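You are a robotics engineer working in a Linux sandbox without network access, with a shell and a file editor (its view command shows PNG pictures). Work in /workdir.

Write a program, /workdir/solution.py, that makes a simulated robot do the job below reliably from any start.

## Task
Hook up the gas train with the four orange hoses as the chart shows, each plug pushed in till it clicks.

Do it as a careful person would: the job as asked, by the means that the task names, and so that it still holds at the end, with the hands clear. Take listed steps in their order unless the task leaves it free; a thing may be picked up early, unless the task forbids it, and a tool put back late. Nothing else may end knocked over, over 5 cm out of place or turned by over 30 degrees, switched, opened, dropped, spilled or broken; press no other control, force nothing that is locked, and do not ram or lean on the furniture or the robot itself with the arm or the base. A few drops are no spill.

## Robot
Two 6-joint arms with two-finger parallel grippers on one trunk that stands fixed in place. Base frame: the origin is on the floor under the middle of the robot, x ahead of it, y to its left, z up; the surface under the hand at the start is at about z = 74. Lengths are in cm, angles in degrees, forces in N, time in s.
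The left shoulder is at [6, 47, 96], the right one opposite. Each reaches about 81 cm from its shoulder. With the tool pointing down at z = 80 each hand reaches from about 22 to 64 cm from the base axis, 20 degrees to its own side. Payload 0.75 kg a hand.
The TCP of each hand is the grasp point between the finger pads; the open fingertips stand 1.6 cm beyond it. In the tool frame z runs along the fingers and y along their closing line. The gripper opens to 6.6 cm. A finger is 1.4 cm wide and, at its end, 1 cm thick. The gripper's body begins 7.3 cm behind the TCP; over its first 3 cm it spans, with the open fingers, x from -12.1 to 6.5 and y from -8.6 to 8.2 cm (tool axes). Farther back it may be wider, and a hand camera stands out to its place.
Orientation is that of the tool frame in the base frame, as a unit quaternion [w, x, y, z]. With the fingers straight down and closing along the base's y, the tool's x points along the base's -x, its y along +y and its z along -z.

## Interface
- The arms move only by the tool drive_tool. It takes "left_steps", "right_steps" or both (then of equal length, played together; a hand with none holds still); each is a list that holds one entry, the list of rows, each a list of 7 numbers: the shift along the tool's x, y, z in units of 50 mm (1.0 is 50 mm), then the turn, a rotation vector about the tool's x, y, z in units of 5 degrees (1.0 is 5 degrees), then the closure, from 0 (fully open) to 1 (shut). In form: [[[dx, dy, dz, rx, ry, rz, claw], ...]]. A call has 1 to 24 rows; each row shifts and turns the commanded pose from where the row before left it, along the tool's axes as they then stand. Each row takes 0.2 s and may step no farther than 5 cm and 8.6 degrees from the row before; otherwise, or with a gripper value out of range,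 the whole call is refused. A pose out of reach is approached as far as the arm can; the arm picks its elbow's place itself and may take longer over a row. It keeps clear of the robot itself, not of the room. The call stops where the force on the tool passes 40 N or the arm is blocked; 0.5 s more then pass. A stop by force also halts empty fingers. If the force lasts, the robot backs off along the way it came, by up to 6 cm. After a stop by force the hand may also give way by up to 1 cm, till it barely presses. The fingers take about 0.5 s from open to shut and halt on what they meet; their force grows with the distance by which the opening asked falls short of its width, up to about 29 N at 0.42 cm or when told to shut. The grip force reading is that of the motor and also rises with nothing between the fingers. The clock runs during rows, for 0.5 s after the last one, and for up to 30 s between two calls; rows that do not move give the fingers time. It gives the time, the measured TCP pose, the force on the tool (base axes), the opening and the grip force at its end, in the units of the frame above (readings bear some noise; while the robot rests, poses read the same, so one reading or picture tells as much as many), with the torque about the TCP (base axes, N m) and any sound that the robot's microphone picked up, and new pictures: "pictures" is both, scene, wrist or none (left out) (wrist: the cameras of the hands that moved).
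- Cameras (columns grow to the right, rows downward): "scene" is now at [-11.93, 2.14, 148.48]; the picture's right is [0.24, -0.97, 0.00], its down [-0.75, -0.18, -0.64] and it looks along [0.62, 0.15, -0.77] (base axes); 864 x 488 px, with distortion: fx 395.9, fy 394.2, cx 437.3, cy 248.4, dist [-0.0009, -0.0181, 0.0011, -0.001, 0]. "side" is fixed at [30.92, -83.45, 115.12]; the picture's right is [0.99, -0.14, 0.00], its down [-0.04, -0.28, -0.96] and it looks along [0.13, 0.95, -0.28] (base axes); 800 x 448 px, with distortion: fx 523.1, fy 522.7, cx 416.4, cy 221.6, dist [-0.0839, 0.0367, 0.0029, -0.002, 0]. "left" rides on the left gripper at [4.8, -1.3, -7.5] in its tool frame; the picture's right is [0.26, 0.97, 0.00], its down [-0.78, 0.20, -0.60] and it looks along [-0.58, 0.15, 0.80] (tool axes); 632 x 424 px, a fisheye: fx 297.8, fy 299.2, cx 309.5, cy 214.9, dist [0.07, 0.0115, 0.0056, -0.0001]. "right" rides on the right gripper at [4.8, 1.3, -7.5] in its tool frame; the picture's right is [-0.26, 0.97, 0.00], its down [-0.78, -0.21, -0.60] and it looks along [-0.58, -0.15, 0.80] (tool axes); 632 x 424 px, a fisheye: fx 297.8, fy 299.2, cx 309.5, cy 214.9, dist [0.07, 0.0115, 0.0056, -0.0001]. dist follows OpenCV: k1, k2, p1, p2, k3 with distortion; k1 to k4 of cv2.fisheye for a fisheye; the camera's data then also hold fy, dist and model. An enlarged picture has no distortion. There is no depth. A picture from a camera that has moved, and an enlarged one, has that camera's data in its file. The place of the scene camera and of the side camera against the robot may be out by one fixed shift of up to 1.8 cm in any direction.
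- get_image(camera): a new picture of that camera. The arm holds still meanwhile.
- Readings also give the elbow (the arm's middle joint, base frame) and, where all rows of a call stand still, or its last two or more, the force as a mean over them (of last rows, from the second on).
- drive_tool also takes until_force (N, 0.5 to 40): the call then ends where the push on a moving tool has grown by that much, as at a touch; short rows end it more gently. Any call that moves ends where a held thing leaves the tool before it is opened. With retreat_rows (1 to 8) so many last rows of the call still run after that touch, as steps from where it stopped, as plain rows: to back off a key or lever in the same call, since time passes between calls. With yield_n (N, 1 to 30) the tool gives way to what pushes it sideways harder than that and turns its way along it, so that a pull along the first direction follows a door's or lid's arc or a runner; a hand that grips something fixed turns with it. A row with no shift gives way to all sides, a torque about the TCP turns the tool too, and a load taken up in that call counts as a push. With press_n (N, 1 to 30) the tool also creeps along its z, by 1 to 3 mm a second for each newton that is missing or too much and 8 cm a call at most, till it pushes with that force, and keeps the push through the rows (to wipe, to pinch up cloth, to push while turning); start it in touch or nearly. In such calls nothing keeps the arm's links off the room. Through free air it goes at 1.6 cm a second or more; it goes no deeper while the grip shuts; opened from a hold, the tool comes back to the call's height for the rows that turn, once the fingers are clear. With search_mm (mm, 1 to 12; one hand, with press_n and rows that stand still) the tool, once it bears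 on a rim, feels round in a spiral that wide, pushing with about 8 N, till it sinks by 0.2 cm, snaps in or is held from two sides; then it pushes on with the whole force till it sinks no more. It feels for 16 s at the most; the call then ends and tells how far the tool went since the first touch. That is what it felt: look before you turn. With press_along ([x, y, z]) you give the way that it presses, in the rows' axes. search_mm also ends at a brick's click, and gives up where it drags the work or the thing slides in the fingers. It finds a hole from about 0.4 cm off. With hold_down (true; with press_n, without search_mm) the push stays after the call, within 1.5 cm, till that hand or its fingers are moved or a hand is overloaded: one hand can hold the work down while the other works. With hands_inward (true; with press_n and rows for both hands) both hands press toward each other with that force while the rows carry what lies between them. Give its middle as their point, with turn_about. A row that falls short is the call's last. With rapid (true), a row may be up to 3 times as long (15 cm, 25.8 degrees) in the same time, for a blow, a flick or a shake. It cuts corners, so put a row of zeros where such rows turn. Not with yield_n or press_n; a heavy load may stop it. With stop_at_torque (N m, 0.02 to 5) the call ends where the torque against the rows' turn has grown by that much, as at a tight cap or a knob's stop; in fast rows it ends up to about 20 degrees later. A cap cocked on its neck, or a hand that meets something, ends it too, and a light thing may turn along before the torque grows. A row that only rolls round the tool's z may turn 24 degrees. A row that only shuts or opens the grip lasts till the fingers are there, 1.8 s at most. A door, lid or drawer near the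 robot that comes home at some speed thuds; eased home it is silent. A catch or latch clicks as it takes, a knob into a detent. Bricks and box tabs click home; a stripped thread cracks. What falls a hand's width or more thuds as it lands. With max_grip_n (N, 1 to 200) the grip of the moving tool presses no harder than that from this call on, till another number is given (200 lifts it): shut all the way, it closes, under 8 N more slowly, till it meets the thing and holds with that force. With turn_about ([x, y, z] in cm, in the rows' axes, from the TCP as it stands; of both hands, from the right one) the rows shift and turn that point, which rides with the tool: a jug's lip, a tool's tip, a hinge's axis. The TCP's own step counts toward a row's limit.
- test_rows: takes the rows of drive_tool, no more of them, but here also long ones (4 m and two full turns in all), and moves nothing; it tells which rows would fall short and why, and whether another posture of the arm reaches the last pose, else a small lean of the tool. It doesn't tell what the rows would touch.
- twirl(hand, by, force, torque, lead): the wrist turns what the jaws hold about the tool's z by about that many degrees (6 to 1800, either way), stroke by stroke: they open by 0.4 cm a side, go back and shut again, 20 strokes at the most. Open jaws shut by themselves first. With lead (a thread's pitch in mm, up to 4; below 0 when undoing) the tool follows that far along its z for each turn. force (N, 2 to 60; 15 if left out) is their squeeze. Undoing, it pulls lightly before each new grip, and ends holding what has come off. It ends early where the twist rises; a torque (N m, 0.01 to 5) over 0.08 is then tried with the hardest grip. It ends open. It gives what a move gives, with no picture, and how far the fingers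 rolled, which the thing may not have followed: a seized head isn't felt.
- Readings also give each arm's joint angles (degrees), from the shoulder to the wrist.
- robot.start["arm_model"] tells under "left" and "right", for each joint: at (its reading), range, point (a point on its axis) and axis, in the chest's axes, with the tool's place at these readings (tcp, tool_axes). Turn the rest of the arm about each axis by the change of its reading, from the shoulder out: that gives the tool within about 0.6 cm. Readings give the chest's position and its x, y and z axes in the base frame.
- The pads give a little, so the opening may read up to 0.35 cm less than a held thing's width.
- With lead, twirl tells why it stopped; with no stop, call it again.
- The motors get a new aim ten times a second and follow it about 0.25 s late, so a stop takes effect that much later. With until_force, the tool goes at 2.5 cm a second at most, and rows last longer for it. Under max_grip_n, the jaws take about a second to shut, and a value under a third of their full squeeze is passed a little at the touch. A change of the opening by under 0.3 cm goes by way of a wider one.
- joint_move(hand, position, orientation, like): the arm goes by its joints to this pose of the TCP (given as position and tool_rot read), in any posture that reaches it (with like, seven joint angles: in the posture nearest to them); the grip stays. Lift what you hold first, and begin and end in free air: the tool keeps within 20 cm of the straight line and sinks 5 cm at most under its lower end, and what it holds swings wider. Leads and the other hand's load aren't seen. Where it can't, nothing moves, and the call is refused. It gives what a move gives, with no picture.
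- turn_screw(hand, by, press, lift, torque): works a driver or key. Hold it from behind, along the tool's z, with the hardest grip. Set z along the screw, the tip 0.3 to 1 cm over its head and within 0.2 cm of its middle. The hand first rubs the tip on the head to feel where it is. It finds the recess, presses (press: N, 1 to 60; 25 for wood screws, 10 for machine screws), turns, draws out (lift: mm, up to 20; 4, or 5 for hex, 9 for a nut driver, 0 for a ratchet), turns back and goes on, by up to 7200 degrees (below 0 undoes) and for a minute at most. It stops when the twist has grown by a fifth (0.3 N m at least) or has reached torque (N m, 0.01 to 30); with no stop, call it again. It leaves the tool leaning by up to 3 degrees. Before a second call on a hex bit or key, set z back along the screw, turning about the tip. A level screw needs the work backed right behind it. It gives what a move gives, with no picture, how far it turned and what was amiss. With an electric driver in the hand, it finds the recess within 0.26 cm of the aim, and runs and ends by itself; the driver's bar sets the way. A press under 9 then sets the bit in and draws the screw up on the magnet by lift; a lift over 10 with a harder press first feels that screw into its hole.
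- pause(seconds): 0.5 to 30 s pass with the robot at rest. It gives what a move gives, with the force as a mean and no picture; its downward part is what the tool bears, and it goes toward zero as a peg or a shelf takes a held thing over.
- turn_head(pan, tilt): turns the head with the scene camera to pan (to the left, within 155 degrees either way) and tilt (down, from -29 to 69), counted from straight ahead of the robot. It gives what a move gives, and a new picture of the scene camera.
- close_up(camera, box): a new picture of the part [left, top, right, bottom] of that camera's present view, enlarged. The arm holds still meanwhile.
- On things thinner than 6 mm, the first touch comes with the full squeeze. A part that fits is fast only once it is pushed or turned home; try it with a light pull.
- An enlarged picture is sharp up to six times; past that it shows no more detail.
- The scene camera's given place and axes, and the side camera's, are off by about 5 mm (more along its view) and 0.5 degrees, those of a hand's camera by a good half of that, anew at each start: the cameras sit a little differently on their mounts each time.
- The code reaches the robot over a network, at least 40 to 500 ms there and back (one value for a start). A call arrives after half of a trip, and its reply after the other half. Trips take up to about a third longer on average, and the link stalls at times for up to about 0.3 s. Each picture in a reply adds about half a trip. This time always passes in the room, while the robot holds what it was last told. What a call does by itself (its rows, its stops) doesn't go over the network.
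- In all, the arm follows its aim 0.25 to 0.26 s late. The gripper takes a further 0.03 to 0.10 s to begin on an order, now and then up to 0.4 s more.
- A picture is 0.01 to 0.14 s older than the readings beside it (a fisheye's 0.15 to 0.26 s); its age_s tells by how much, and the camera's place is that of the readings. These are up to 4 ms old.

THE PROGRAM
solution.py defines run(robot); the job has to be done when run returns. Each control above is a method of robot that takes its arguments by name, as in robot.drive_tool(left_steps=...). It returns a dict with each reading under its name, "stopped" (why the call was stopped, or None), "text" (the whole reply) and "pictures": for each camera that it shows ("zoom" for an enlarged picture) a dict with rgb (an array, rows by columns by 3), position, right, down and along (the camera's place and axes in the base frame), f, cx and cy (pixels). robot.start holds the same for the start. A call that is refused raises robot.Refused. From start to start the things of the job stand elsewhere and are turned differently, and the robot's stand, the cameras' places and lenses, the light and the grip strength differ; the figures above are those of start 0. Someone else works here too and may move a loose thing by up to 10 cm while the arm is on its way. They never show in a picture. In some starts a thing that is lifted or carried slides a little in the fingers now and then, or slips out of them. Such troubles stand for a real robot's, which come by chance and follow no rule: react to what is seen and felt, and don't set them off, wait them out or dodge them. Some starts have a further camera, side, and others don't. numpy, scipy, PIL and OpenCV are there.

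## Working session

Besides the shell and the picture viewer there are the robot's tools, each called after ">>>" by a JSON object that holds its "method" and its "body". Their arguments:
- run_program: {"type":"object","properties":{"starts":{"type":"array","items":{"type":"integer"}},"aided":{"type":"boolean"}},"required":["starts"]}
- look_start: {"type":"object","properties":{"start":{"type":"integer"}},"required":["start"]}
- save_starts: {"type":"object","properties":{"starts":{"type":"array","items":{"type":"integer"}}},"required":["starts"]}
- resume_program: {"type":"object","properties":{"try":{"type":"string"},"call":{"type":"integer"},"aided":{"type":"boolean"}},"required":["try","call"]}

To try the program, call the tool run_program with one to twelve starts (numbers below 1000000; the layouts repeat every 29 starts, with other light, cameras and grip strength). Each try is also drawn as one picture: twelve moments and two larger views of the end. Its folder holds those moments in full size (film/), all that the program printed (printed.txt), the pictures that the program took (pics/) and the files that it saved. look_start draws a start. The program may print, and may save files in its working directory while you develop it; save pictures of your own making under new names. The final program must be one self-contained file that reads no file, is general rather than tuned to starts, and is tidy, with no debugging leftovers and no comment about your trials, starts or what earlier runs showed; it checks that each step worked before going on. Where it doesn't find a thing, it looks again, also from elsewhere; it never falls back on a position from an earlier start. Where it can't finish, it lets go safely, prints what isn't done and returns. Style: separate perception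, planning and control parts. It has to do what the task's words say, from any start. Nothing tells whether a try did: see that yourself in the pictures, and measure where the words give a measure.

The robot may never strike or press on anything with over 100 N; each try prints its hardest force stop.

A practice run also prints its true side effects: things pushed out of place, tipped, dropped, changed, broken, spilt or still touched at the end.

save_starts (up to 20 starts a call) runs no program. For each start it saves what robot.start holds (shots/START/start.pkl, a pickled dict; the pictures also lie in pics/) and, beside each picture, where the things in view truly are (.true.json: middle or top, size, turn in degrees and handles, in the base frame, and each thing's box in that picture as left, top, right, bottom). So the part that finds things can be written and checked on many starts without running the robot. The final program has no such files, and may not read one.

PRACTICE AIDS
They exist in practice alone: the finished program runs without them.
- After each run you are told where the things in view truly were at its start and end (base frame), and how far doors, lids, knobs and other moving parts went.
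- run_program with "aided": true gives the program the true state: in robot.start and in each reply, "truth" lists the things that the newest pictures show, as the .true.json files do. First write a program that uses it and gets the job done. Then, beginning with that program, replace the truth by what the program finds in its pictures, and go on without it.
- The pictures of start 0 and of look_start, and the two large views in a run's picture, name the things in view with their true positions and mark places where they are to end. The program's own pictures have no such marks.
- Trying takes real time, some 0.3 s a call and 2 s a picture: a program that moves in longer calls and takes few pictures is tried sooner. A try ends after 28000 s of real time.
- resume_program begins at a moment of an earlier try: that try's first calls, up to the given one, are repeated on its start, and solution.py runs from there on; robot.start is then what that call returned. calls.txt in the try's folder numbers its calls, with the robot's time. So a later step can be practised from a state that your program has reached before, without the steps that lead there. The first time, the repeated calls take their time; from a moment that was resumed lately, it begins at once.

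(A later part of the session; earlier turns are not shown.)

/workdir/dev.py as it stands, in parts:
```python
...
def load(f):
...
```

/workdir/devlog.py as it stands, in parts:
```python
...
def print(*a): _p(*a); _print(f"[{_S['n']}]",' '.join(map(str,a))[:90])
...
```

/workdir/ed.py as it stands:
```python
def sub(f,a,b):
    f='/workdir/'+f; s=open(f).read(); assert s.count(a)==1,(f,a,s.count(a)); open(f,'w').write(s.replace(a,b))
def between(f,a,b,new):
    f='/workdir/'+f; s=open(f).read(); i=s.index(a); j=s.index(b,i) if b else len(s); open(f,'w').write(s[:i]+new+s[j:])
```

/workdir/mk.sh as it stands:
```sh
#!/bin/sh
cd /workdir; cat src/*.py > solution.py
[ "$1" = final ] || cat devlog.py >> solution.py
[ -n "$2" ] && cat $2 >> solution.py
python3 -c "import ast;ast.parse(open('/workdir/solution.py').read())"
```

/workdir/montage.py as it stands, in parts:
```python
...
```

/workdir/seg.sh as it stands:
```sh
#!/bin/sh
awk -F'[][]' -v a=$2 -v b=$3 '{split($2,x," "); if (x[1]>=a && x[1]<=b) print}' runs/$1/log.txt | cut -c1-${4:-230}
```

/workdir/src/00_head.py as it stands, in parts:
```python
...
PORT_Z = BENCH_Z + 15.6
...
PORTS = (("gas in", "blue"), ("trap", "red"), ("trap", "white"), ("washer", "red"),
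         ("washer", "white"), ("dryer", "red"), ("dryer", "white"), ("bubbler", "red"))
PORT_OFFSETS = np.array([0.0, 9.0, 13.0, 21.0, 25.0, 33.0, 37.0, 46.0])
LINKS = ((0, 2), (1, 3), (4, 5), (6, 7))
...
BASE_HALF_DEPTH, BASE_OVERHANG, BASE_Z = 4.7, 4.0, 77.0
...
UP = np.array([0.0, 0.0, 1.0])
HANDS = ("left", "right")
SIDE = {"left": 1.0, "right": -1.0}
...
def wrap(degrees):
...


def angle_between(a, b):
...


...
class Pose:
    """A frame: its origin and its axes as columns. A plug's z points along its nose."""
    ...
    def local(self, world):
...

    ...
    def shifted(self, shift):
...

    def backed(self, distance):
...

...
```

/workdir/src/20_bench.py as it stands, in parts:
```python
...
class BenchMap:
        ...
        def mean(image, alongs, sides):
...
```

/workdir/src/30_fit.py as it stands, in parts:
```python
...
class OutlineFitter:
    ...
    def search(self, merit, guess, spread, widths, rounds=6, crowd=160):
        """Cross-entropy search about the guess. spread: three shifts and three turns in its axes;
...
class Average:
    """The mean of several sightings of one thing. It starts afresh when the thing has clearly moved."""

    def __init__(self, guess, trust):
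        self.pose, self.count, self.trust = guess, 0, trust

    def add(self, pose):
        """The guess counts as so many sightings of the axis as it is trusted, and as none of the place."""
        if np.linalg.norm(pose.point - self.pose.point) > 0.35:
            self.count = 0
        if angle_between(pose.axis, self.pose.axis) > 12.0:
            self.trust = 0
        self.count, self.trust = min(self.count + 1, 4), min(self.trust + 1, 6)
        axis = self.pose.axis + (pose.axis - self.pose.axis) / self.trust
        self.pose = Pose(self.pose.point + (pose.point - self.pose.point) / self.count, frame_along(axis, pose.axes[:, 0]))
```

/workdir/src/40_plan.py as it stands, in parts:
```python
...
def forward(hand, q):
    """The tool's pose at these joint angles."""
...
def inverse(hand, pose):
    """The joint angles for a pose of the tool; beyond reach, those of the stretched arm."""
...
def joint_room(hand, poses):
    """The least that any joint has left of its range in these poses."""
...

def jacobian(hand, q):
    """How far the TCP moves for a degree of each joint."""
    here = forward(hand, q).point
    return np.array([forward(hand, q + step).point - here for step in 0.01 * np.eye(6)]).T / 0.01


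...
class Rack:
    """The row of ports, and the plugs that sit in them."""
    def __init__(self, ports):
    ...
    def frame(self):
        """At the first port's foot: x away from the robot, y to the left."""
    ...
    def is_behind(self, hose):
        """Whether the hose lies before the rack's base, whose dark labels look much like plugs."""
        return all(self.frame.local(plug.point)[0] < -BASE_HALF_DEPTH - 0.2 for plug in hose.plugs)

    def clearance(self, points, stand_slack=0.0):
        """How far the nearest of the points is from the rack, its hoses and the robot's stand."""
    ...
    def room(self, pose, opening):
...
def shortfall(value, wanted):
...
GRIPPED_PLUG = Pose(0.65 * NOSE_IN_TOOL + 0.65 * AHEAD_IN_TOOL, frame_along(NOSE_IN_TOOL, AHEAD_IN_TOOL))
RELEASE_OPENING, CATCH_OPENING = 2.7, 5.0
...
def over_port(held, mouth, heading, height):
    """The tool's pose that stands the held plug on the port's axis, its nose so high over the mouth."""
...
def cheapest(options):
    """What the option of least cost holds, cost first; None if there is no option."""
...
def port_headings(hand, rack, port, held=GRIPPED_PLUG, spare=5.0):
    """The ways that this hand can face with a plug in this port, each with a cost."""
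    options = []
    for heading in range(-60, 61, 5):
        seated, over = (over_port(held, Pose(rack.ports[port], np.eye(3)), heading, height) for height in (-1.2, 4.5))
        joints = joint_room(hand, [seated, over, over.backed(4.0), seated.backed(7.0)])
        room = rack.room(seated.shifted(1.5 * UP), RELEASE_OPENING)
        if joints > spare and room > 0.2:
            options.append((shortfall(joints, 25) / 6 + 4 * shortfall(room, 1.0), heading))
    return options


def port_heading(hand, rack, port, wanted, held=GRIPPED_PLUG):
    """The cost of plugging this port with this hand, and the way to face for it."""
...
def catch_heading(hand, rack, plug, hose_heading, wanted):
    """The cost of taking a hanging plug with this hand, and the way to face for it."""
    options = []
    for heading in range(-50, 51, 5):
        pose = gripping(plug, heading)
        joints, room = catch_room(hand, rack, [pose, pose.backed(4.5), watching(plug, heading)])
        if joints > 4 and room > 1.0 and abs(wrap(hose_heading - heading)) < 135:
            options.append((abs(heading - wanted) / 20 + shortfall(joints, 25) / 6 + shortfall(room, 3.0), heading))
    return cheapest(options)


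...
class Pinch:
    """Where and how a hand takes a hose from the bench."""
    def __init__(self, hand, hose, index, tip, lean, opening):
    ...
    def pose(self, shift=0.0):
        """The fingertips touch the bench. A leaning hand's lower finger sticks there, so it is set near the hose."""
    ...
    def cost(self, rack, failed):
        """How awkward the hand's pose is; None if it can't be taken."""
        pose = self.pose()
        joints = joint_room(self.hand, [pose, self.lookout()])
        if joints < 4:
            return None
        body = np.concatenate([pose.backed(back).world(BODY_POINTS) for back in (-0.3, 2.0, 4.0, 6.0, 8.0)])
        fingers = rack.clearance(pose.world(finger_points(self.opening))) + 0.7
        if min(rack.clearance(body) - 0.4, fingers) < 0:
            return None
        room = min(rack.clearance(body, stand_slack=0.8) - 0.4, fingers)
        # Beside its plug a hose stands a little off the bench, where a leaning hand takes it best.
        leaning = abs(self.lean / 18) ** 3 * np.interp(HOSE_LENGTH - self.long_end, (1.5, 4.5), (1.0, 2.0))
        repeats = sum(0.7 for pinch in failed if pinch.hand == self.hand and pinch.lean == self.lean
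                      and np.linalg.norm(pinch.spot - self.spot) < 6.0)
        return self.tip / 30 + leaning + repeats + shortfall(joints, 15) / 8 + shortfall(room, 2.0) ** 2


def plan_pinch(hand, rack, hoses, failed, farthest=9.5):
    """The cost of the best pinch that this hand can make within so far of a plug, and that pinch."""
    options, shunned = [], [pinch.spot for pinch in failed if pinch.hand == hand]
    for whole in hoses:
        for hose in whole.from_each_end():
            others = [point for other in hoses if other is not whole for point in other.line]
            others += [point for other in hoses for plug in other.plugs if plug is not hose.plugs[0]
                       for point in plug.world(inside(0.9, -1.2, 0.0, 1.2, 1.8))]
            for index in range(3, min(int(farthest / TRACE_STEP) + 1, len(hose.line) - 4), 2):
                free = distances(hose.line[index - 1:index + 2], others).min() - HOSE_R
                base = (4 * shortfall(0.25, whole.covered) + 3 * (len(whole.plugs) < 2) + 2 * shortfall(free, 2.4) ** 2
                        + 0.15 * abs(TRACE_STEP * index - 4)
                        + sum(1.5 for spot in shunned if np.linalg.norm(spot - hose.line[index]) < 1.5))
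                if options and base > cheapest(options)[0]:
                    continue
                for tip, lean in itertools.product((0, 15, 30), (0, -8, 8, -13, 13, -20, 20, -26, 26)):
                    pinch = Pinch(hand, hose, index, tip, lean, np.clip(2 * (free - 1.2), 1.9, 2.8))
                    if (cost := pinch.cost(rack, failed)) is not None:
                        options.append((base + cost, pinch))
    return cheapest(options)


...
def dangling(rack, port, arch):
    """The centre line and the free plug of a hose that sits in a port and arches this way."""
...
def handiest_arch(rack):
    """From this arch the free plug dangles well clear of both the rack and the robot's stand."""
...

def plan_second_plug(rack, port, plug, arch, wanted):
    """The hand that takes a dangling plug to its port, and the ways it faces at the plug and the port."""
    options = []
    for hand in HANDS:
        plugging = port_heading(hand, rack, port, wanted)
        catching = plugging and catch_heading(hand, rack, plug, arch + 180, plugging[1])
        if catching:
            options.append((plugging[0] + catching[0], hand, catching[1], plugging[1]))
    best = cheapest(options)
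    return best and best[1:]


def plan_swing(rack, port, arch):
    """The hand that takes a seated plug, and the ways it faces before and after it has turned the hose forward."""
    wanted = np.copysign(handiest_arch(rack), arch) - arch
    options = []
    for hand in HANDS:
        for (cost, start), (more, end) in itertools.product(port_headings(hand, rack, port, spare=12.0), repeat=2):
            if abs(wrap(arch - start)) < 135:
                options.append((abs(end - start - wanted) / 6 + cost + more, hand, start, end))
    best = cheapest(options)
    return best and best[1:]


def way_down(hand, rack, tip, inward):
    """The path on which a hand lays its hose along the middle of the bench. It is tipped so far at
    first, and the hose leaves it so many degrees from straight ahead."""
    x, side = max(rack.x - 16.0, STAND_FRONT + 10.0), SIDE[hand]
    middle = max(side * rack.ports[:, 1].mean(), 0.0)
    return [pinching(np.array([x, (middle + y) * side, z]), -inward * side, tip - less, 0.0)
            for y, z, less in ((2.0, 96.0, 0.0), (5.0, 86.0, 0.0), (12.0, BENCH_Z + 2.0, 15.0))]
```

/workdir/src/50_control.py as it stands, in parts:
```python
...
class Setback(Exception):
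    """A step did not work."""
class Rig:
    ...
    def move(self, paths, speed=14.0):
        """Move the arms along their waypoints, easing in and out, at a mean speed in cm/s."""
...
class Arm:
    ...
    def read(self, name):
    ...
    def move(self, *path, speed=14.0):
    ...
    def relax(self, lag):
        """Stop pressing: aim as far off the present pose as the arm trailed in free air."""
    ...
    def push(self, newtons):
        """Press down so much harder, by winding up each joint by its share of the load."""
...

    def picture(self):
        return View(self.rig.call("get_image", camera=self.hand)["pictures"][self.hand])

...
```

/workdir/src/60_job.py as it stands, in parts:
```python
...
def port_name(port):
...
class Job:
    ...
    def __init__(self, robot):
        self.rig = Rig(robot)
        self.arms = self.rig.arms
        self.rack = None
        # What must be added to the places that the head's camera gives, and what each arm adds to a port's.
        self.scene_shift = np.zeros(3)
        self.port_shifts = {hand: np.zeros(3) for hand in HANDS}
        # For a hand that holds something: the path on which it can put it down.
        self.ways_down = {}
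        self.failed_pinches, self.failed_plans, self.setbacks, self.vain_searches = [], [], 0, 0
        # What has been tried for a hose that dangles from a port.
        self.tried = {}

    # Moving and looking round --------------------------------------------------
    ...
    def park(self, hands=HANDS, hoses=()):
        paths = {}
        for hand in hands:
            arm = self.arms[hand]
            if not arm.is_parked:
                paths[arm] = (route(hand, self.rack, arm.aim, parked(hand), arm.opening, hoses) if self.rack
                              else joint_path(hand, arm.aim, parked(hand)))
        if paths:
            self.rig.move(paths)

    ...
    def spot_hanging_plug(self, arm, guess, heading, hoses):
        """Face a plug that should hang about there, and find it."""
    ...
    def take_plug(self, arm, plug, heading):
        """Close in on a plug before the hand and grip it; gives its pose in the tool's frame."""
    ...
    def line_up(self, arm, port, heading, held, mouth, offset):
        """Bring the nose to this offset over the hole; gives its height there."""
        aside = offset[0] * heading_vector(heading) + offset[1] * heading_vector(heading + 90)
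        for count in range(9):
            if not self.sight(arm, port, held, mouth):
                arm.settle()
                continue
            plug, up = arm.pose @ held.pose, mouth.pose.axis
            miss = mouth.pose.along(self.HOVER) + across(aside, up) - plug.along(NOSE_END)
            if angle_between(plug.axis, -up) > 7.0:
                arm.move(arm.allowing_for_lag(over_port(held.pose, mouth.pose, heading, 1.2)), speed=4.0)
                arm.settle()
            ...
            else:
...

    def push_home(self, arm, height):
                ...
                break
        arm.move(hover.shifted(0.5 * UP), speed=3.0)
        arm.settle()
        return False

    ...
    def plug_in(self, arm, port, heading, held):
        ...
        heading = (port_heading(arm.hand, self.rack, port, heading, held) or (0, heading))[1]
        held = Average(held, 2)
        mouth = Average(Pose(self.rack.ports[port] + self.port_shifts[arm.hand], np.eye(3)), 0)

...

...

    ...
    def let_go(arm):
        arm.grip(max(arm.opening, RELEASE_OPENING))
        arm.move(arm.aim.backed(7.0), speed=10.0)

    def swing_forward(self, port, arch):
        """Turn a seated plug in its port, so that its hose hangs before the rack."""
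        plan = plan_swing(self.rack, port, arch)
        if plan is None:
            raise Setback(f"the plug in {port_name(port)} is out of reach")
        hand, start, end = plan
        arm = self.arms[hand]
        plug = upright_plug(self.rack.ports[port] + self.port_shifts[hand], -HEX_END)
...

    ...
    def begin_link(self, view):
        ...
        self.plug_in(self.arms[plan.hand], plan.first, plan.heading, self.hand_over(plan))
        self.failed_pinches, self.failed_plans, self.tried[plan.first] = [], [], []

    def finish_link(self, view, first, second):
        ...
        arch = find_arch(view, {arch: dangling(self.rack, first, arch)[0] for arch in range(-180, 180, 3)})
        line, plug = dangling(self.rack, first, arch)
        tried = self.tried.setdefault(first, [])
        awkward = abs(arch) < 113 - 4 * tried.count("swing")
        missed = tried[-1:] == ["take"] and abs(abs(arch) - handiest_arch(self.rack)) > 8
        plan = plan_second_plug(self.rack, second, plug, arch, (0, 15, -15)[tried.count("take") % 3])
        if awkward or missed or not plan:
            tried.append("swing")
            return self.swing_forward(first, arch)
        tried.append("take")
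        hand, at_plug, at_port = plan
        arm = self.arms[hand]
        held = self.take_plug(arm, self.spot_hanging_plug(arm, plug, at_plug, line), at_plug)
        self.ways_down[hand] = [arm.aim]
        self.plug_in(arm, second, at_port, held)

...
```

```bash
cd /workdir && cat > t_tilt.py <<'E'
import re,glob,numpy as np
for f in sorted(glob.glob('runs/03[1-9]*/log.txt'))+sorted(glob.glob('runs/02[589]*/log.txt')):
    L=open(f).read().split('\n'); out=[]
    for i,l in enumerate(L):
        if '== push_home' in l:
            b=L[max(0,i-6):i]
            pl=[x for x in b if 'PlugFinder locate' in x]; po=[x for x in b if 'PortFinder locate' in x]; sg=[x for x in b if 'sight nose' in x]
            if not(pl and po and sg): continue
            t=re.search(r'tilt (\d+)',pl[-1]); V=lambda x:np.array(re.findall(r'\[([^\]]*)\]',x)[2].split(),float)
            try: a,b2=V(pl[-1]),V(po[-1])
            except Exception: continue
            ang=np.degrees(np.arccos(min(1,-a@b2/np.linalg.norm(a)/np.linalg.norm(b2))))
            est=np.hypot(*np.array(re.search(r'tilt \[([^\]]*)\]',sg[-1]).group(1).split(),float))
            n=0; res='miss'; F=0
            for x in L[i+1:]:
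                if 'Finder' in x or '==' in x or 'OPEN' in x: break
                n+=1
                if 'snap' in x: res=f'ok{n}'; break
            if res=='miss': res=f'MISS{n}'
            out.append(f"{t and t.group(1)}/{est:.0f}/{ang:.0f}:{res}")
    if out: print(f[5:-8],' '.join(out))
E
python3 t_tilt.py
```

```text
031_start10 8/2/1:MISS5 7/4/6:ok12 1/1/2:MISS5 1/1/2:ok10 4/2/4:ok7 2/1/1:ok7 1/1/2:ok8 2/1/2:ok8
031_start11 2/2/2:ok8 1/1/3:ok7 7/4/7:ok11 5/2/7:ok9 2/1/2:ok7 3/1/2:ok7 7/2/5:ok6 0/1/2:ok7
031_start12 1/1/1:ok7 1/3/8:ok7 1/2/8:ok7 0/0/1:ok8 1/4/9:ok9 1/2/5:ok8 2/2/3:ok8 3/2/4:ok9
031_start2 6/2/6:ok10 1/1/2:ok7 1/1/1:MISS5 1/1/1:ok7 4/2/5:ok8 3/0/3:ok8 2/1/3:ok8 1/0/1:ok9 0/0/1:ok9
032_start13 6/0/1:MISS5 2/1/3:ok6 2/2/4:ok7 1/1/2:MISS5 1/1/2:ok7 1/1/5:ok7 2/2/3:ok7 2/0/1:ok8 0/1/1:ok7 1/0/1:ok9 1/0/1:MISS5 1/0/1:ok7
032_start14 0/0/1:MISS5 1/0/1:ok7 3/0/2:ok7 4/1/2:MISS5 4/1/1:ok7 3/2/3:ok7 2/1/3:ok7 1/1/3:MISS5 1/1/1:ok6 1/2/5:MISS5 0/1/1:ok8 1/0/0:ok7
032_start15 2/3/3:ok8 4/3/5:ok7 4/2/5:ok7 1/1/1:ok6 4/1/2:ok9 2/1/3:ok7 1/1/4:ok7
032_start16 2/1/2:ok7 4/1/5:ok8 3/2/3:ok8 3/2/5:ok7 2/2/1:ok6 0/1/2:ok8 1/0/1:ok8
033_start17 4/2/5:ok6 3/1/5:ok8 1/2/3:ok7 2/1/3:ok7 3/2/3:ok7 1/1/2:ok8 3/1/1:ok8 1/1/2:ok7
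033_start18 3/3/3:ok6 11/4/8:MISS17 5/2/5:ok8 2/2/3:ok7 1/0/2:ok6 1/1/3:ok8 2/0/1:ok7 1/1/2:ok7 0/1/2:ok8
033_start19 2/2/3:ok7 4/3/6:ok7 2/0/1:ok8
033_start20 2/1/4:ok8 2/1/3:ok7 1/0/3:ok8 1/1/1:ok8 4/2/3:ok12 3/2/3:ok7 2/1/1:MISS5 2/1/2:ok7 4/3/4:ok10
025_start0 0/0/0:ok6 1/0/1:ok7 1/1/2:ok7 5/2/5:ok7 0/1/2:ok7 2/1/6:MISS5 2/1/4:ok7 2/0/0:ok8 1/0/1:ok8
025_start2 1/0/1:MISS5 1/1/1:ok7 2/1/1:ok8
025_start3 2/2/3:MISS5 3/3/5:ok7 1/1/1:ok7 1/0/1:ok7 5/1/4:MISS5 5/3/5:ok8
025_start4 2/0/1:ok7 3/0/1:MISS5 3/1/1:MISS5 3/1/1:ok7 2/1/2:ok8 3/0/7:MISS5 4/3/4:MISS5 4/3/5:ok10 3/0/1:ok8 10/6/9:MISS7 3/2/1:MISS5 3/3/8:MISS5 3/4/10:ok9 2/1/1:ok7 1/1/1:ok7
025_start5 0/1/2:ok7 1/1/1:ok7 3/1/3:MISS5 3/2/4:ok7 2/1/2:ok9 8/2/4:ok8
025_start6 1/2/3:ok7 2/0/1:ok7 2/0/1:MISS5 3/1/5:MISS5 3/2/4:ok9 12/2/6:ok9 1/1/2:ok7 1/1/1:MISS5 1/1/1:ok6 2/1/1:ok7 2/1/3:MISS5 2/1/1:ok8
025_start8 0/1/2:ok7 1/0/1:ok7 1/1/1:ok7 1/1/2:ok7 1/0/1:ok7 3/0/5:MISS5 3/2/5:ok7 2/1/0:ok8 2/1/2:MISS5 2/1/2:ok7
025_start9 1/1/1:ok6 2/2/5:MISS5 2/2/3:ok7 1/0/2:ok8 6/3/6:ok8
028_start12 3/1/5:ok6 2/1/1:ok8 7/2/6:MISS5
028_start2 1/1/1:ok6 1/0/1:ok8 2/0/0:ok7 2/0/1:ok7 10/2/6:MISS16 7/3/4:ok13 1/1/3:ok8
028_start3 1/1/2:MISS5 1/1/1:ok7 2/1/1:ok7 3/2/4:ok7 3/1/5:ok8 0/1/1:ok7 0/0/0:MISS6 5/1/4:ok7 1/1/1:ok9 1/0/1:ok8
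028_start9 1/1/2:ok7 1/1/2:MISS5 1/1/1:ok7 2/0/0:ok8 2/1/4:ok7 2/1/1:ok7 0/1/1:ok7 0/0/1:ok9 1/1/1:MISS5 1/1/3:ok8
```

```bash
cd /workdir && cat > t_x.py <<'E'
from dev import *
r=Rack(np.array([[52.5,26-o,PORT_Z] for o in PORT_OFFSETS])); r.plugged={0,1,3,4,5}
for heading in range(-60,61,10):
    seated, over = (over_port(GRIPPED_PLUG, Pose(r.ports[0], np.eye(3)), heading, height) for height in (-1.2, 4.5))
    print(heading,[round(joint_room('left',[p])) for p in (seated,over,over.backed(4),seated.backed(7))],round(r.room(seated.shifted(1.5*UP),RELEASE_OPENING),1),round(r.room(seated,RELEASE_OPENING),1),inverse('left',seated).round())
print(plan_swing(r,0,-96))
E
python3 t_x.py; python3 - <<'E'
import re,glob
for f in sorted(glob.glob('/workdir/runs/03[1-9]*/log.txt')):
    L=open(f).read().split('\n')
    for i,l in enumerate(L):
        if '== swing_forward' in l and 'start19' not in f and not ('start18' in f and '[0,' in l):
            ws=[];y=None
            for x in L[i+1:]:
                m=re.search(r' w(1\.\d+) q\[(.*?)\]',x)
                if m: ws.append(m.group(1))
                if 'ARCH' in x: print(f[-19:-8],l[-12:],ws,x[-9:]); break
E
```

```text
-60 [33, 34, 38, 39] 0.5 0.5 [   8.   20.  113.   90.   43. -123.]
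-50 [24, 22, 26, 28] 0.5 0.5 [  12.   17.  118.  104.   34. -128.]
-40 [15, 11, 13, 17] 0.5 0.5 [  16.   15.  122.  124.   25. -139.]
-30 [9, 0, -1, 7] 0.5 0.5 [  21.   14.  124.  156.   19. -162.]
-20 [9, -1, -2, 6] 0.5 0.5 [  27.   14.  124. -162.   19.  166.]
-10 [14, 9, 11, 15] 0.5 0.5 [  32.   15.  122. -128.   24.  142.]
0 [22, 21, 24, 26] 0.5 0.5 [  36.   17.  119. -106.   32.  129.]
10 [32, 32, 36, 37] 0.5 0.5 [ 40.  20. 114. -92.  42. 123.]
20 [41, 43, 47, 48] 0.5 0.5 [ 42.  24. 107. -81.  51. 120.]
30 [42, 48, 51, 48] 0.5 0.4 [ 44.  28. 100. -73.  60. 119.]
40 [37, 43, 45, 41] 0.5 0.0 [ 45.  33.  91. -67.  70. 118.]
50 [32, 37, 37, 34] -0.2 -0.2 [ 45.  38.  81. -61.  80. 118.]
60 [27, 31, 27, 25] -0.3 -0.3 [ 44.  43.  71. -57.  89. 118.]
('left', 0, -50)
031_start10 ard [6, -99] ['1.61', '1.61', '1.61', '1.61', '1.61', '1.61'] ARCH -129
031_start10 rd [0, -108] ['1.57', '1.57', '1.56', '1.56', '1.56'] ARCH -120
031_start12 rd [4, -156] ['1.4', '1.4', '1.4', '1.4', '1.39', '1.39'] ARCH -123
031_start12 ard [2, 162] ['1.57', '1.57', '1.57', '1.57', '1.57', '1.57']  ARCH 135
031_start12 rd [1, -150] ['1.55', '1.55', '1.55', '1.55', '1.55'] ARCH -126
032_start14 ard [5, 105] ['1.46', '1.37', '1.37', '1.37', '1.36', '1.36']  ARCH 147
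032_start15 ard [3, 105] ['1.55', '1.55', '1.55', '1.55', '1.55', '1.54']  ARCH 123
032_start15 ward [7, 96] ['1.4', '1.4', '1.4', '1.4', '1.4', '1.4', '1.4']  ARCH 135
033_start17 ard [0, -87] ['1.4', '1.41', '1.41', '1.41', '1.41', '1.4', '1.4'] ARCH -135
033_start18 ard [3, 129] ['1.37', '1.37', '1.37', '1.37'] ARCH -180
033_start20 ard [4, -84] ['1.55', '1.55', '1.55', '1.55', '1.55', '1.55', '1.55'] ARCH -135
033_start20 ard [7, 111] ['1.45', '1.38', '1.38', '1.37', '1.37']  ARCH 123
```

```bash
cd /workdir && ./seg.sh 033_start18 538 561 170; ./seg.sh 033_start20 365 374 170
```

```text
[538  1178s]     l [ 28.06  42.87 103.75] F[ 3 -2  2] w2.67 q[ 11 -25 119   0  87  11] 
[540  1180s] OPEN [6, 7]
[540  1180s] == begin_link []
[540  1180s] find_hoses [([[44.1, 26.8], [44.8, -3.8]], 0.16)]
[540  1180s] PLAN (6, 7) right heading 0 arch 125.0 pinch [44.36 20.31 74.37] long 22.5 hd -79 tip 0 lean 0 open 2.8 cpu 2.2
[540  1180s] == pinch_hose []
[541  1188s]     l [43.8  27.51 91.43] F[-6  3  0] w2.79 q[ 27  18  93   0  70 -51] 
[542  1190s]     l [44.2  27.28 89.45] F[ 1 -1  2] w2.79 q[ 27  20  95   0  65 -51] 
[543  1190s] shift_from (array([0.33, 0.27, 0.  ]), [array([44.41, 27.04])])
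[544  1193s]     l [44.74 20.67 83.57] F[1 1 2] w2.79 q[ 34  32  88   0  61 -45] 
[545  1193s] snap_to_hose [ 0.36  0.07 -0.  ]
[546  1195s]     l [45.22 19.93 80.46] F[-9  3 24] w2.79 q[ 35  35  89   0  54 -44] 
[546  1195s] Setback: the hand met something
[546  1195s] == recover [1]
[547  1197s]     l [45.23 19.93 80.45] F[-9  2 24] w2.79 q[ 35  35  89   0  54 -44] 
[548  1198s]     l [44.19 20.72 84.11] F[ 0  0 -4] w2.79 q[ 35  32  87   0  64 -45] 
[549  1203s]     l [ 28.08  42.8  103.76] F[ 4 -1  1] w2.79 q[ 11 -25 119   0  87  10] 
[550  1204s]     l [ 28.03  42.85 103.68] F[ 4 -2  2] w2.79 q[ 11 -25 119   0  87  10] 
[552  1205s] OPEN [6, 7]
[552  1205s] == begin_link []
[552  1205s] find_hoses [([[44.1, 26.8], [44.8, -3.8]], 0.15)]
[552  1205s] PLAN (6, 7) right heading 0 arch 125.0 pinch [44.04 22.28 74.37] long 24.5 hd -82 tip 0 lean 20 open 2.8 cpu 2.5
[552  1205s] == pinch_hose []
[553  1214s]     l [38.06 26.83 90.91] F[-3  2  0] w2.79 q[ 40   4 118 -20  48 -30] 
[554  1216s]     l [39.05 26.33 88.94] F[ 0 -2  2] w2.79 q[ 39   7 118 -21  44 -29] 
[555  1216s] shift_from (array([ 0.77, -0.2 ,  0.  ]), [array([44.83, 26.56])])
[556  1219s]     l [41.61 22.04 83.12] F[-4  3  2] w2.79 q[ 42  22 110 -25  39 -23] 
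[557  1219s] snap_to_hose [ 0.16  0.02 -0.  ]
[558  1221s]     l [43.67 21.9  79.01] F[-4  3  1] w2.79 q[ 40  29 108 -28  33 -20] 
[559  1221s] snap_to_hose [-0.14 -0.02  0.  ]
[560  1223s]     l [44.09 22.08 77.56] F[-2  2  3] w2.79 q[ 40  31 107 -29  31 -20] 
[561  1223s] snap_to_hose [-0.06 -0.01  0.  ]
[561  1223s] == touch_bench []
[365   780s] OPEN [0, 2]
[365   780s] == begin_link []
[365   780s] find_hoses [([[41.0, -2.1], [39.5, 28.4]], 0.1), ([[42.2, 0.7]], 0.11), ([[42.9, 18.4]], 0.81), ([[42.2, 4.1]], 0.07)]
[365   780s] PLAN (0, 2) right heading 35 arch 132.0 pinch [39.84 20.59 74.37] long 21.5 hd -80 tip 0 lean 13 open 2.8 cpu 2.4
[365   780s] == pinch_hose []
[366   789s]     l [36.14 28.38 92.31] F[-2  1  1] w2.78 q[ 37   0 119 -12  53 -36] 
[367   790s]     l [36.71 28.11 90.1 ] F[0 0 3] w2.78 q[ 37   3 120 -12  49 -36] 
[368   790s] shift_from (array([0.77, 0.31, 0.  ]), [array([40.23, 28.73])])
[369   794s]     l [38.56 20.84 83.39] F[-4  3  1] w2.78 q[ 44  20 109 -15  44 -26] 
[370   794s] snap_to_hose [ 0.61  0.07 -0.  ]
[371   796s]     l [40.64 20.65 79.02] F[-2  2  1] w2.78 q[ 42  28 107 -17  38 -25] 
[372   796s] snap_to_hose [ 0.  0. -0.]
[373   798s]     l [40.77 20.9  78.04] F[-10   6  15] w2.68 q[ 42  29 107 -17  37 -25] 
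[373   798s] Setback: the hand met something
[373   798s] == recover [1]
[374   799s]     l [40.78 20.9  78.04] F[-11   8  15] w2.71 q[ 42  29 107 -17  37 -25] 
```

```bash
cd /workdir && python3 - <<'E'
from ed import *
J='src/60_job.py'; P='src/40_plan.py'; F='src/30_fit.py'; C='src/50_control.py'
sub(P,"return all(self.frame.local(plug.point)[0] < -BASE_HALF_DEPTH - 0.2 for plug in hose.plugs)","return self.frame.local([plug.point for plug in hose.plugs])[:, 0].mean() < -BASE_HALF_DEPTH - 0.6")
sub(P,'''def jacobian(hand, q):''','''def is_rolled_over(hand, pose):
    """Whether the hand faces so far inward that its wrist must roll the other way round."""
    return inverse(hand, pose)[3] > 30.0


def jacobian(hand, q):''')
sub(P,"        if joints > spare and room > 0.2:","        if joints > spare and room > 0.2 and not is_rolled_over(hand, seated):")
sub(P,"        if joints > 4 and room > 1.0 and abs(wrap(hose_heading - heading)) < 135:","        if joints > 4 and room > 1.0 and abs(wrap(hose_heading - heading)) < 135 and not is_rolled_over(hand, pose):")
between(P,'def plan_swing(','def way_down(','''def plan_swing(rack, port, arch, extra):
    """The hand that takes a seated plug, and the ways it faces before and after it has turned the
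    hose forward. Some extra turn makes up for a plug that rolls in the fingers."""
    turns = [wrap(side * handiest_arch(rack) - arch) for side in (1, -1)]
    options = []
    for hand in HANDS:
        headings = {heading: cost for cost, heading in port_headings(hand, rack, port, spare=9.0)}
        for start, end, wanted in itertools.product(headings, headings, turns):
            clear = 180 - abs(wrap(arch - start))
            if start != end and clear > 15 and all(heading in headings for heading in range(*sorted((start, end)), 5)):
                miss = abs(end - start - wanted - np.copysign(extra, wanted))
                options.append((miss / 5 + shortfall(clear, 45) / 5 + headings[start] + 0.5 * headings[end], hand, start, end))
    best = cheapest(options)
    return best and best[1:]


''')
sub(P,"shortfall(joints, 15) / 8 + shortfall(room, 2.0) ** 2","shortfall(joints, 15) / 8 + 1.4 * shortfall(room, 2.1) ** 2")
sub(P,'''                for tip, lean in itertools.product((0, 15, 30), (0, -8, 8, -13, 13, -20, 20, -26, 26)):
                    pinch = Pinch(hand, hose, index, tip, lean, np.clip(2 * (free - 1.2), 1.9, 2.8))''','''                gap = min(free, rack.clearance(hose.line[index:index + 1], stand_slack=9.0) - 1.2)
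                for tip, lean in itertools.product((0, 15, 30), (0, -8, 8, -13, 13, -20, 20, -26, 26)):
                    pinch = Pinch(hand, hose, index, tip, lean, np.clip(2 * (gap - 1.2), 1.9, 2.8))''')
sub(F,'''    def __init__(self, guess, trust):
        self.pose, self.count, self.trust = guess, 0, trust

    def add(self, pose):
        """The guess counts as so many sightings of the axis as it is trusted, and as none of the place."""
''','''    def __init__(self, guess, trust, memory):
        """The guess counts as so many sightings of the axis as it is trusted, and as none of the place."""
        self.pose, self.count, self.trust, self.memory = guess, 0, trust, memory

    def add(self, pose):
''')
sub(F,"min(self.count + 1, 4), min(self.trust + 1, 6)","min(self.count + 1, 4), min(self.trust + 1, self.memory)")
sub(J,"held = Average(held, 2)","held = Average(held, 2, 3)")
sub(J,"np.eye(3)), 0)","np.eye(3)), 0, 6)")
sub(J,"if angle_between(plug.axis, -up) > 7.0:","if angle_between(plug.axis, -up) > 5.0 + 0.4 * count:")
sub(J,"        for count in range(9):\n            if not self.sight","        for count in range(10):\n            if not self.sight")
sub(J,'''                break
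        arm.move(hover.shifted(0.5 * UP), speed=3.0)''','''                break
        if depth > 0.7:
            arm.relax(lag)
            arm.pull_up(level - 0.2)
        arm.move(hover.shifted(0.5 * UP), speed=3.0)''')
sub(C,'''    def picture(self):''','''    def pull_up(self, height):
        """Draw a wedged plug straight out, till the tool is at this height."""
        for _ in range(7):
            if self.pose.point[2] < height:
                self.push(-5.0)

    def picture(self):''')
sub(J,"arm.move(arm.aim.backed(7.0), speed=10.0)","arm.move(arm.aim.backed(7.0), speed=5.0)")
sub(J,'''    def swing_forward(self, port, arch):
        """Turn a seated plug in its port, so that its hose hangs before the rack."""
        plan = plan_swing(self.rack, port, arch)
        if plan is None:
            raise Setback(f"the plug in {port_name(port)} is out of reach")
        hand, start, end = plan
''','''    def swing_forward(self, port, hand, start, end):
        """Turn a seated plug in its port, so that its hose hangs before the rack."""
''')
between(J,'        awkward = abs(arch)','        arm = self.arms[hand]\n        held = self.take_plug(arm, self.spot_hanging_plug(arm, plug, at_plug','''        awkward = abs(arch) < 113 - 4 * tried.count("swing")
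        missed = tried[-1:] == ["take"] and abs(abs(arch) - handiest_arch(self.rack)) > 8
        plan = plan_second_plug(self.rack, second, plug, arch, (0, 15, -15)[tried.count("take") % 3])
        if awkward or missed or not plan:
            if swing := plan_swing(self.rack, first, arch, 20.0 * (tried[-1:] == ["swing"])):
                tried.append("swing")
                return self.swing_forward(first, *swing)
        if not plan:
            raise Setback(f"the hose in {port_name(first)} hangs out of reach")
        tried.append("take")
        hand, at_plug, at_port = plan
''')
E
cat > t_swing.py <<'E'
from dev import *
from functools import lru_cache
import collections
L={}
for s in range(29):
    p=load(f'shots/{s}/pics/000_scene.png')
racks=[(52.5,26),(52.5,16),(52.5,36),(47.5,16),(47.5,21),(47.5,31),(42.5,21)]
_ph=port_headings; cache={}
def port_headings(hand,rack,port,held=GRIPPED_PLUG,spare=5.0):
    k=(hand,rack.ports[0,0],rack.ports[0,1],frozenset(rack.plugged),port,spare)
    if k not in cache: cache[k]=_ph(hand,rack,port,held,spare)
    return cache[k]
for x,y in racks[int(sys.argv[1])::2]:
    r=Rack(np.array([[x,y-o,PORT_Z] for o in PORT_OFFSETS]))
    for link in LINKS:
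        for hand in HANDS:
            first,second=link if hand=='left' else link[::-1]
            r.plugged=set(range(8))-set(link)
            if not [1 for c,h in port_headings(hand,r,first)]: continue
            r.plugged.add(first); out=[]
            for a0 in (60,85,100,120,140,160,175,190,210):
                a=wrap(-SIDE[hand]*a0); n=0
                while n<6:
                    plan=plan_second_plug(r,second,dangling(r,first,a)[1],a,0)
                    if plan and abs(a)>=113-4*n: break
                    sw=plan_swing(r,first,a,20.0*(n>0))
                    if not sw: n='X' if not plan else f'{n}t'; break
                    a=wrap(a+sw[2]-sw[1]); n+=1
                out.append(str(n))
            print(x,y,first,second,hand,' '.join(out),flush=True)
E
(python3 t_swing.py 0 > v/s0.txt & python3 t_swing.py 1 > v/s1.txt; wait); cat v/s0.txt v/s1.txt
```

```text
52.5 26 0 2 left 1 1 1 0 0 0 0 0 0
52.5 26 2 0 right 2 1 1 0 0 0 0 0 0
52.5 26 1 3 left 2 1 1 0 0 0 0 0 0
52.5 26 3 1 right 2 1 1 0 0 0 0 0 0
52.5 26 4 5 left 2 1 1 0 0 0 0 0 0
52.5 26 5 4 right 2 1 1 0 0 0 0 0 0
52.5 26 7 6 right 1 1 1 0 0 0 0 0 0
52.5 36 0 2 left 2 1 1 0 0 0 0 0 0
52.5 36 1 3 left 4 2 1 0 0 0 0 0 0
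52.5 36 4 5 left 2 1 1 0 0 0 0 0 0
52.5 36 5 4 right 2 1 1 0 0 0 0 0 0
52.5 36 6 7 left 2 1 1 0 0 0 0 0 0
52.5 36 7 6 right 1 1 1 0 0 0 0 0 0
47.5 21 0 2 left 1 1 1 0 0 0 0 0 0
47.5 21 2 0 right 1 1 1 0 0 0 0 0 0
47.5 21 1 3 left 2 1 1 0 0 0 0 0 0
47.5 21 3 1 right 2 1 1 0 0 0 0 0 0
47.5 21 4 5 left 2 1 1 0 0 0 0 0 0
47.5 21 5 4 right 1 1 1 0 0 0 0 0 0
47.5 21 7 6 right 1 1 1 0 0 0 0 0 0
42.5 21 0 2 left 1 1 1 0 0 1 3 3 3
42.5 21 2 0 right 1 1 1 0 1 1 1 2 2
42.5 21 1 3 left 2 1 1 0 0 1 1 1 1
42.5 21 3 1 right 3 1 1 0 0 1 1 1 1
42.5 21 4 5 left 3 1 1 0 1 1 6 1 1
42.5 21 5 4 right 1 1 1 0 0 1 1 1 1
42.5 21 7 6 right 1 1 1 0 0 1 2 2 2
52.5 16 0 2 left 1 1 1 0 0 0 0 0 0
52.5 16 2 0 right 2 1 1 0 0 0 0 0 0
52.5 16 1 3 left 2 1 1 0 0 0 0 0 0
52.5 16 3 1 right 2 1 1 0 0 0 0 0 0
52.5 16 5 4 right 1 1 1 0 0 0 0 0 0
52.5 16 7 6 right 1 1 1 0 0 0 0 0 0
47.5 16 0 2 left 1 1 1 0 0 0 0 0 0
47.5 16 2 0 right 2 1 1 0 0 0 0 0 0
47.5 16 1 3 left 2 1 1 0 0 0 0 0 0
47.5 16 3 1 right 2 1 1 0 0 0 0 0 0
47.5 16 4 5 left 2 1 1 0 0 0 0 0 0
47.5 16 5 4 right 1 1 1 0 0 0 0 0 0
47.5 16 7 6 right 1 1 1 0 0 0 0 0 0
47.5 31 0 2 left 1 1 1 0 0 0 0 0 0
47.5 31 1 3 left 2 1 1 0 0 0 0 0 0
47.5 31 3 1 right 2 1 1 0 0 0 0 0 0
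47.5 31 4 5 left 2 1 1 0 0 0 0 0 0
47.5 31 5 4 right 2 1 1 0 0 0 0 0 0
47.5 31 6 7 left 2 1 1 0 0 0 0 0 0
47.5 31 7 6 right 1 1 1 0 0 0 0 0 0
```

```bash
cd /workdir && cat > t_x.py <<'E'
from dev import *
r=Rack(np.array([[42.5,21-o,PORT_Z] for o in PORT_OFFSETS])); r.plugged=set(range(8))-{5}
for h in HANDS: print(h,[(hd,round(c,1)) for c,hd in port_headings(h,r,4,spare=9)])
for a in (-175,-165,175): print(a,plan_swing(r,4,a,0),plan_swing(r,4,a,20))
r.plugged=set(range(8))-{2}
for h in HANDS: print(h,[(hd,round(c,1)) for c,hd in port_headings(h,r,0,spare=9)])
for a in (-175,-165,175,150): print(a,plan_swing(r,0,a,0),plan_swing(r,0,a,20))
E
python3 t_x.py
```

```text
left [(-10, np.float64(3.1)), (-5, np.float64(2.2)), (0, np.float64(2.6)), (5, np.float64(3.2)), (10, np.float64(3.9))]
right [(-10, np.float64(3.1)), (-5, np.float64(2.2)), (0, np.float64(2.2)), (5, np.float64(2.2)), (10, np.float64(2.2)), (15, np.float64(2.2)), (20, np.float64(2.2)), (25, np.float64(3.0)), (30, np.float64(4.0))]
-175 ('right', 30, -10) ('right', 30, -10)
-165 ('right', -10, 30) ('right', -10, 30)
175 ('right', 30, -10) ('right', 30, -10)
left [(-20, np.float64(4.2)), (-15, np.float64(3.2)), (-10, np.float64(2.3)), (-5, np.float64(2.2)), (0, np.float64(2.2)), (5, np.float64(2.2)), (10, np.float64(2.2)), (15, np.float64(2.2)), (20, np.float64(2.2)), (25, np.float64(2.2)), (30, np.float64(2.2)), (35, np.float64(2.2)), (40, np.float64(2.2)), (45, np.float64(2.2))]
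right []
-175 ('left', 45, -15) ('left', 45, -20)
-165 ('left', -20, 20) ('left', -20, 40)
175 ('left', 45, -5) ('left', 45, -20)
150 ('left', 20, -5) ('left', 40, -5)
```

```bash
cd /workdir && python3 - <<'E'
from ed import *
J='src/60_job.py'; P='src/40_plan.py'
sub(P,'''def plan_second_plug(rack, port, plug, arch, wanted):
    """The hand that takes a dangling plug to its port, and the ways it faces at the plug and the port."""
    options = []
    for hand in HANDS:
        plugging = port_heading(hand, rack, port, wanted)''','''def plan_second_plug(rack, first, second, arch, wanted=0.0):
    """The hand that takes a dangling plug to its port, and the ways it faces at the plug and the port."""
    plug, options = dangling(rack, first, arch)[1], []
    for hand in HANDS:
        plugging = port_heading(hand, rack, second, wanted)''')
sub(P,"def plan_swing(rack, port, arch, extra):","def plan_swing(rack, first, second, arch, extra):")
sub(P,'''    turns = [wrap(side * handiest_arch(rack) - arch) for side in (1, -1)]
''','''    turns = [wrap(goal - arch) for goal in (handiest_arch(rack), -handiest_arch(rack))
             if plan_second_plug(rack, first, second, goal)]
''')
sub(P,"port_headings(hand, rack, port, spare=9.0)","port_headings(hand, rack, first, spare=9.0)")
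between(J,'        line, plug = dangling(self.rack, first, arch)','        if not plan:\n            raise Setback(f"the hose in','''        takes, swings = self.takes[first], self.swings[first]
        awkward = abs(arch) < 113 - 4 * len(swings)
        missed = len(takes) > len(swings) and abs(abs(arch) - handiest_arch(self.rack)) > 8
        plan = plan_second_plug(self.rack, first, second, arch, (0, 15, -15)[len(takes) % 3])
        if awkward or missed or not plan:
            stuck = any(abs(wrap(arch - before)) < 10 for before in swings)
            if swing := plan_swing(self.rack, first, second, arch, 20.0 * stuck):
                swings.append(arch)
                return self.swing_forward(first, *swing)
''')
sub(J,'''        tried.append("take")
        hand, at_plug, at_port = plan
''','''        takes.append(arch)
        line, plug = dangling(self.rack, first, arch)
        hand, at_plug, at_port = plan
''')
sub(J,'''        # What has been tried for a hose that dangles from a port.
        self.tried = {}
''','''        # For each port: how its hose arched each time that its free plug was sought, or it was swung.
        self.takes, self.swings = ([[] for _ in PORTS] for _ in range(2))
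''')
sub(J,"self.failed_pinches, self.failed_plans, self.tried[plan.first] = [], [], []","self.failed_pinches, self.failed_plans = [], []")
s=open('t_swing.py').read()
s=s.replace("plan_second_plug(r,second,dangling(r,first,a)[1],a,0)","plan_second_plug(r,first,second,a)").replace("plan_swing(r,first,a,20.0*(n>0))","plan_swing(r,first,second,a,0.0)").replace("racks=[(52.5,26),(52.5,16),(52.5,36),(47.5,16),(47.5,21),(47.5,31),(42.5,21)]","racks=[(53.8,26),(53.8,16),(53.8,37),(46.3,15),(46.3,32),(41.8,21)]")
open('t_swing.py','w').write(s)
E
(python3 t_swing.py 0 > v/s0.txt & python3 t_swing.py 1 > v/s1.txt; wait); cat v/s0.txt v/s1.txt | grep "X\|t \|t$\|[3-6] .*[3-6]$\| [4-6] [0-9]" | grep -v "[0-2] [0-2] [0-2] [0-2] [0-2] [0-2] [0-2] [0-2] [0-2]$"; cat v/s0.txt v/s1.txt | awk '{k=$1" "$2; c[k]=c[k]" "$3$4} END{for(k in c)print k,c[k]}'
```

```text
53.8 37 1 3 left 4 2 1 0 0 0 0 0 0
41.8 21 2 0 right 1 1 1 0 1 1 1 2 3
53.8 26  02 20 13 31 45 54 76
46.3 32  02 13 45 54 67 76
46.3 15  02 20 13 31 45 54 76
53.8 37  02 13 45 54 67 76
41.8 21  02 20 13 31 45 54 76
53.8 16  02 20 13 31 54 76
```

```bash
cd /workdir && ./mk.sh dev
```

```text
(no output)
```

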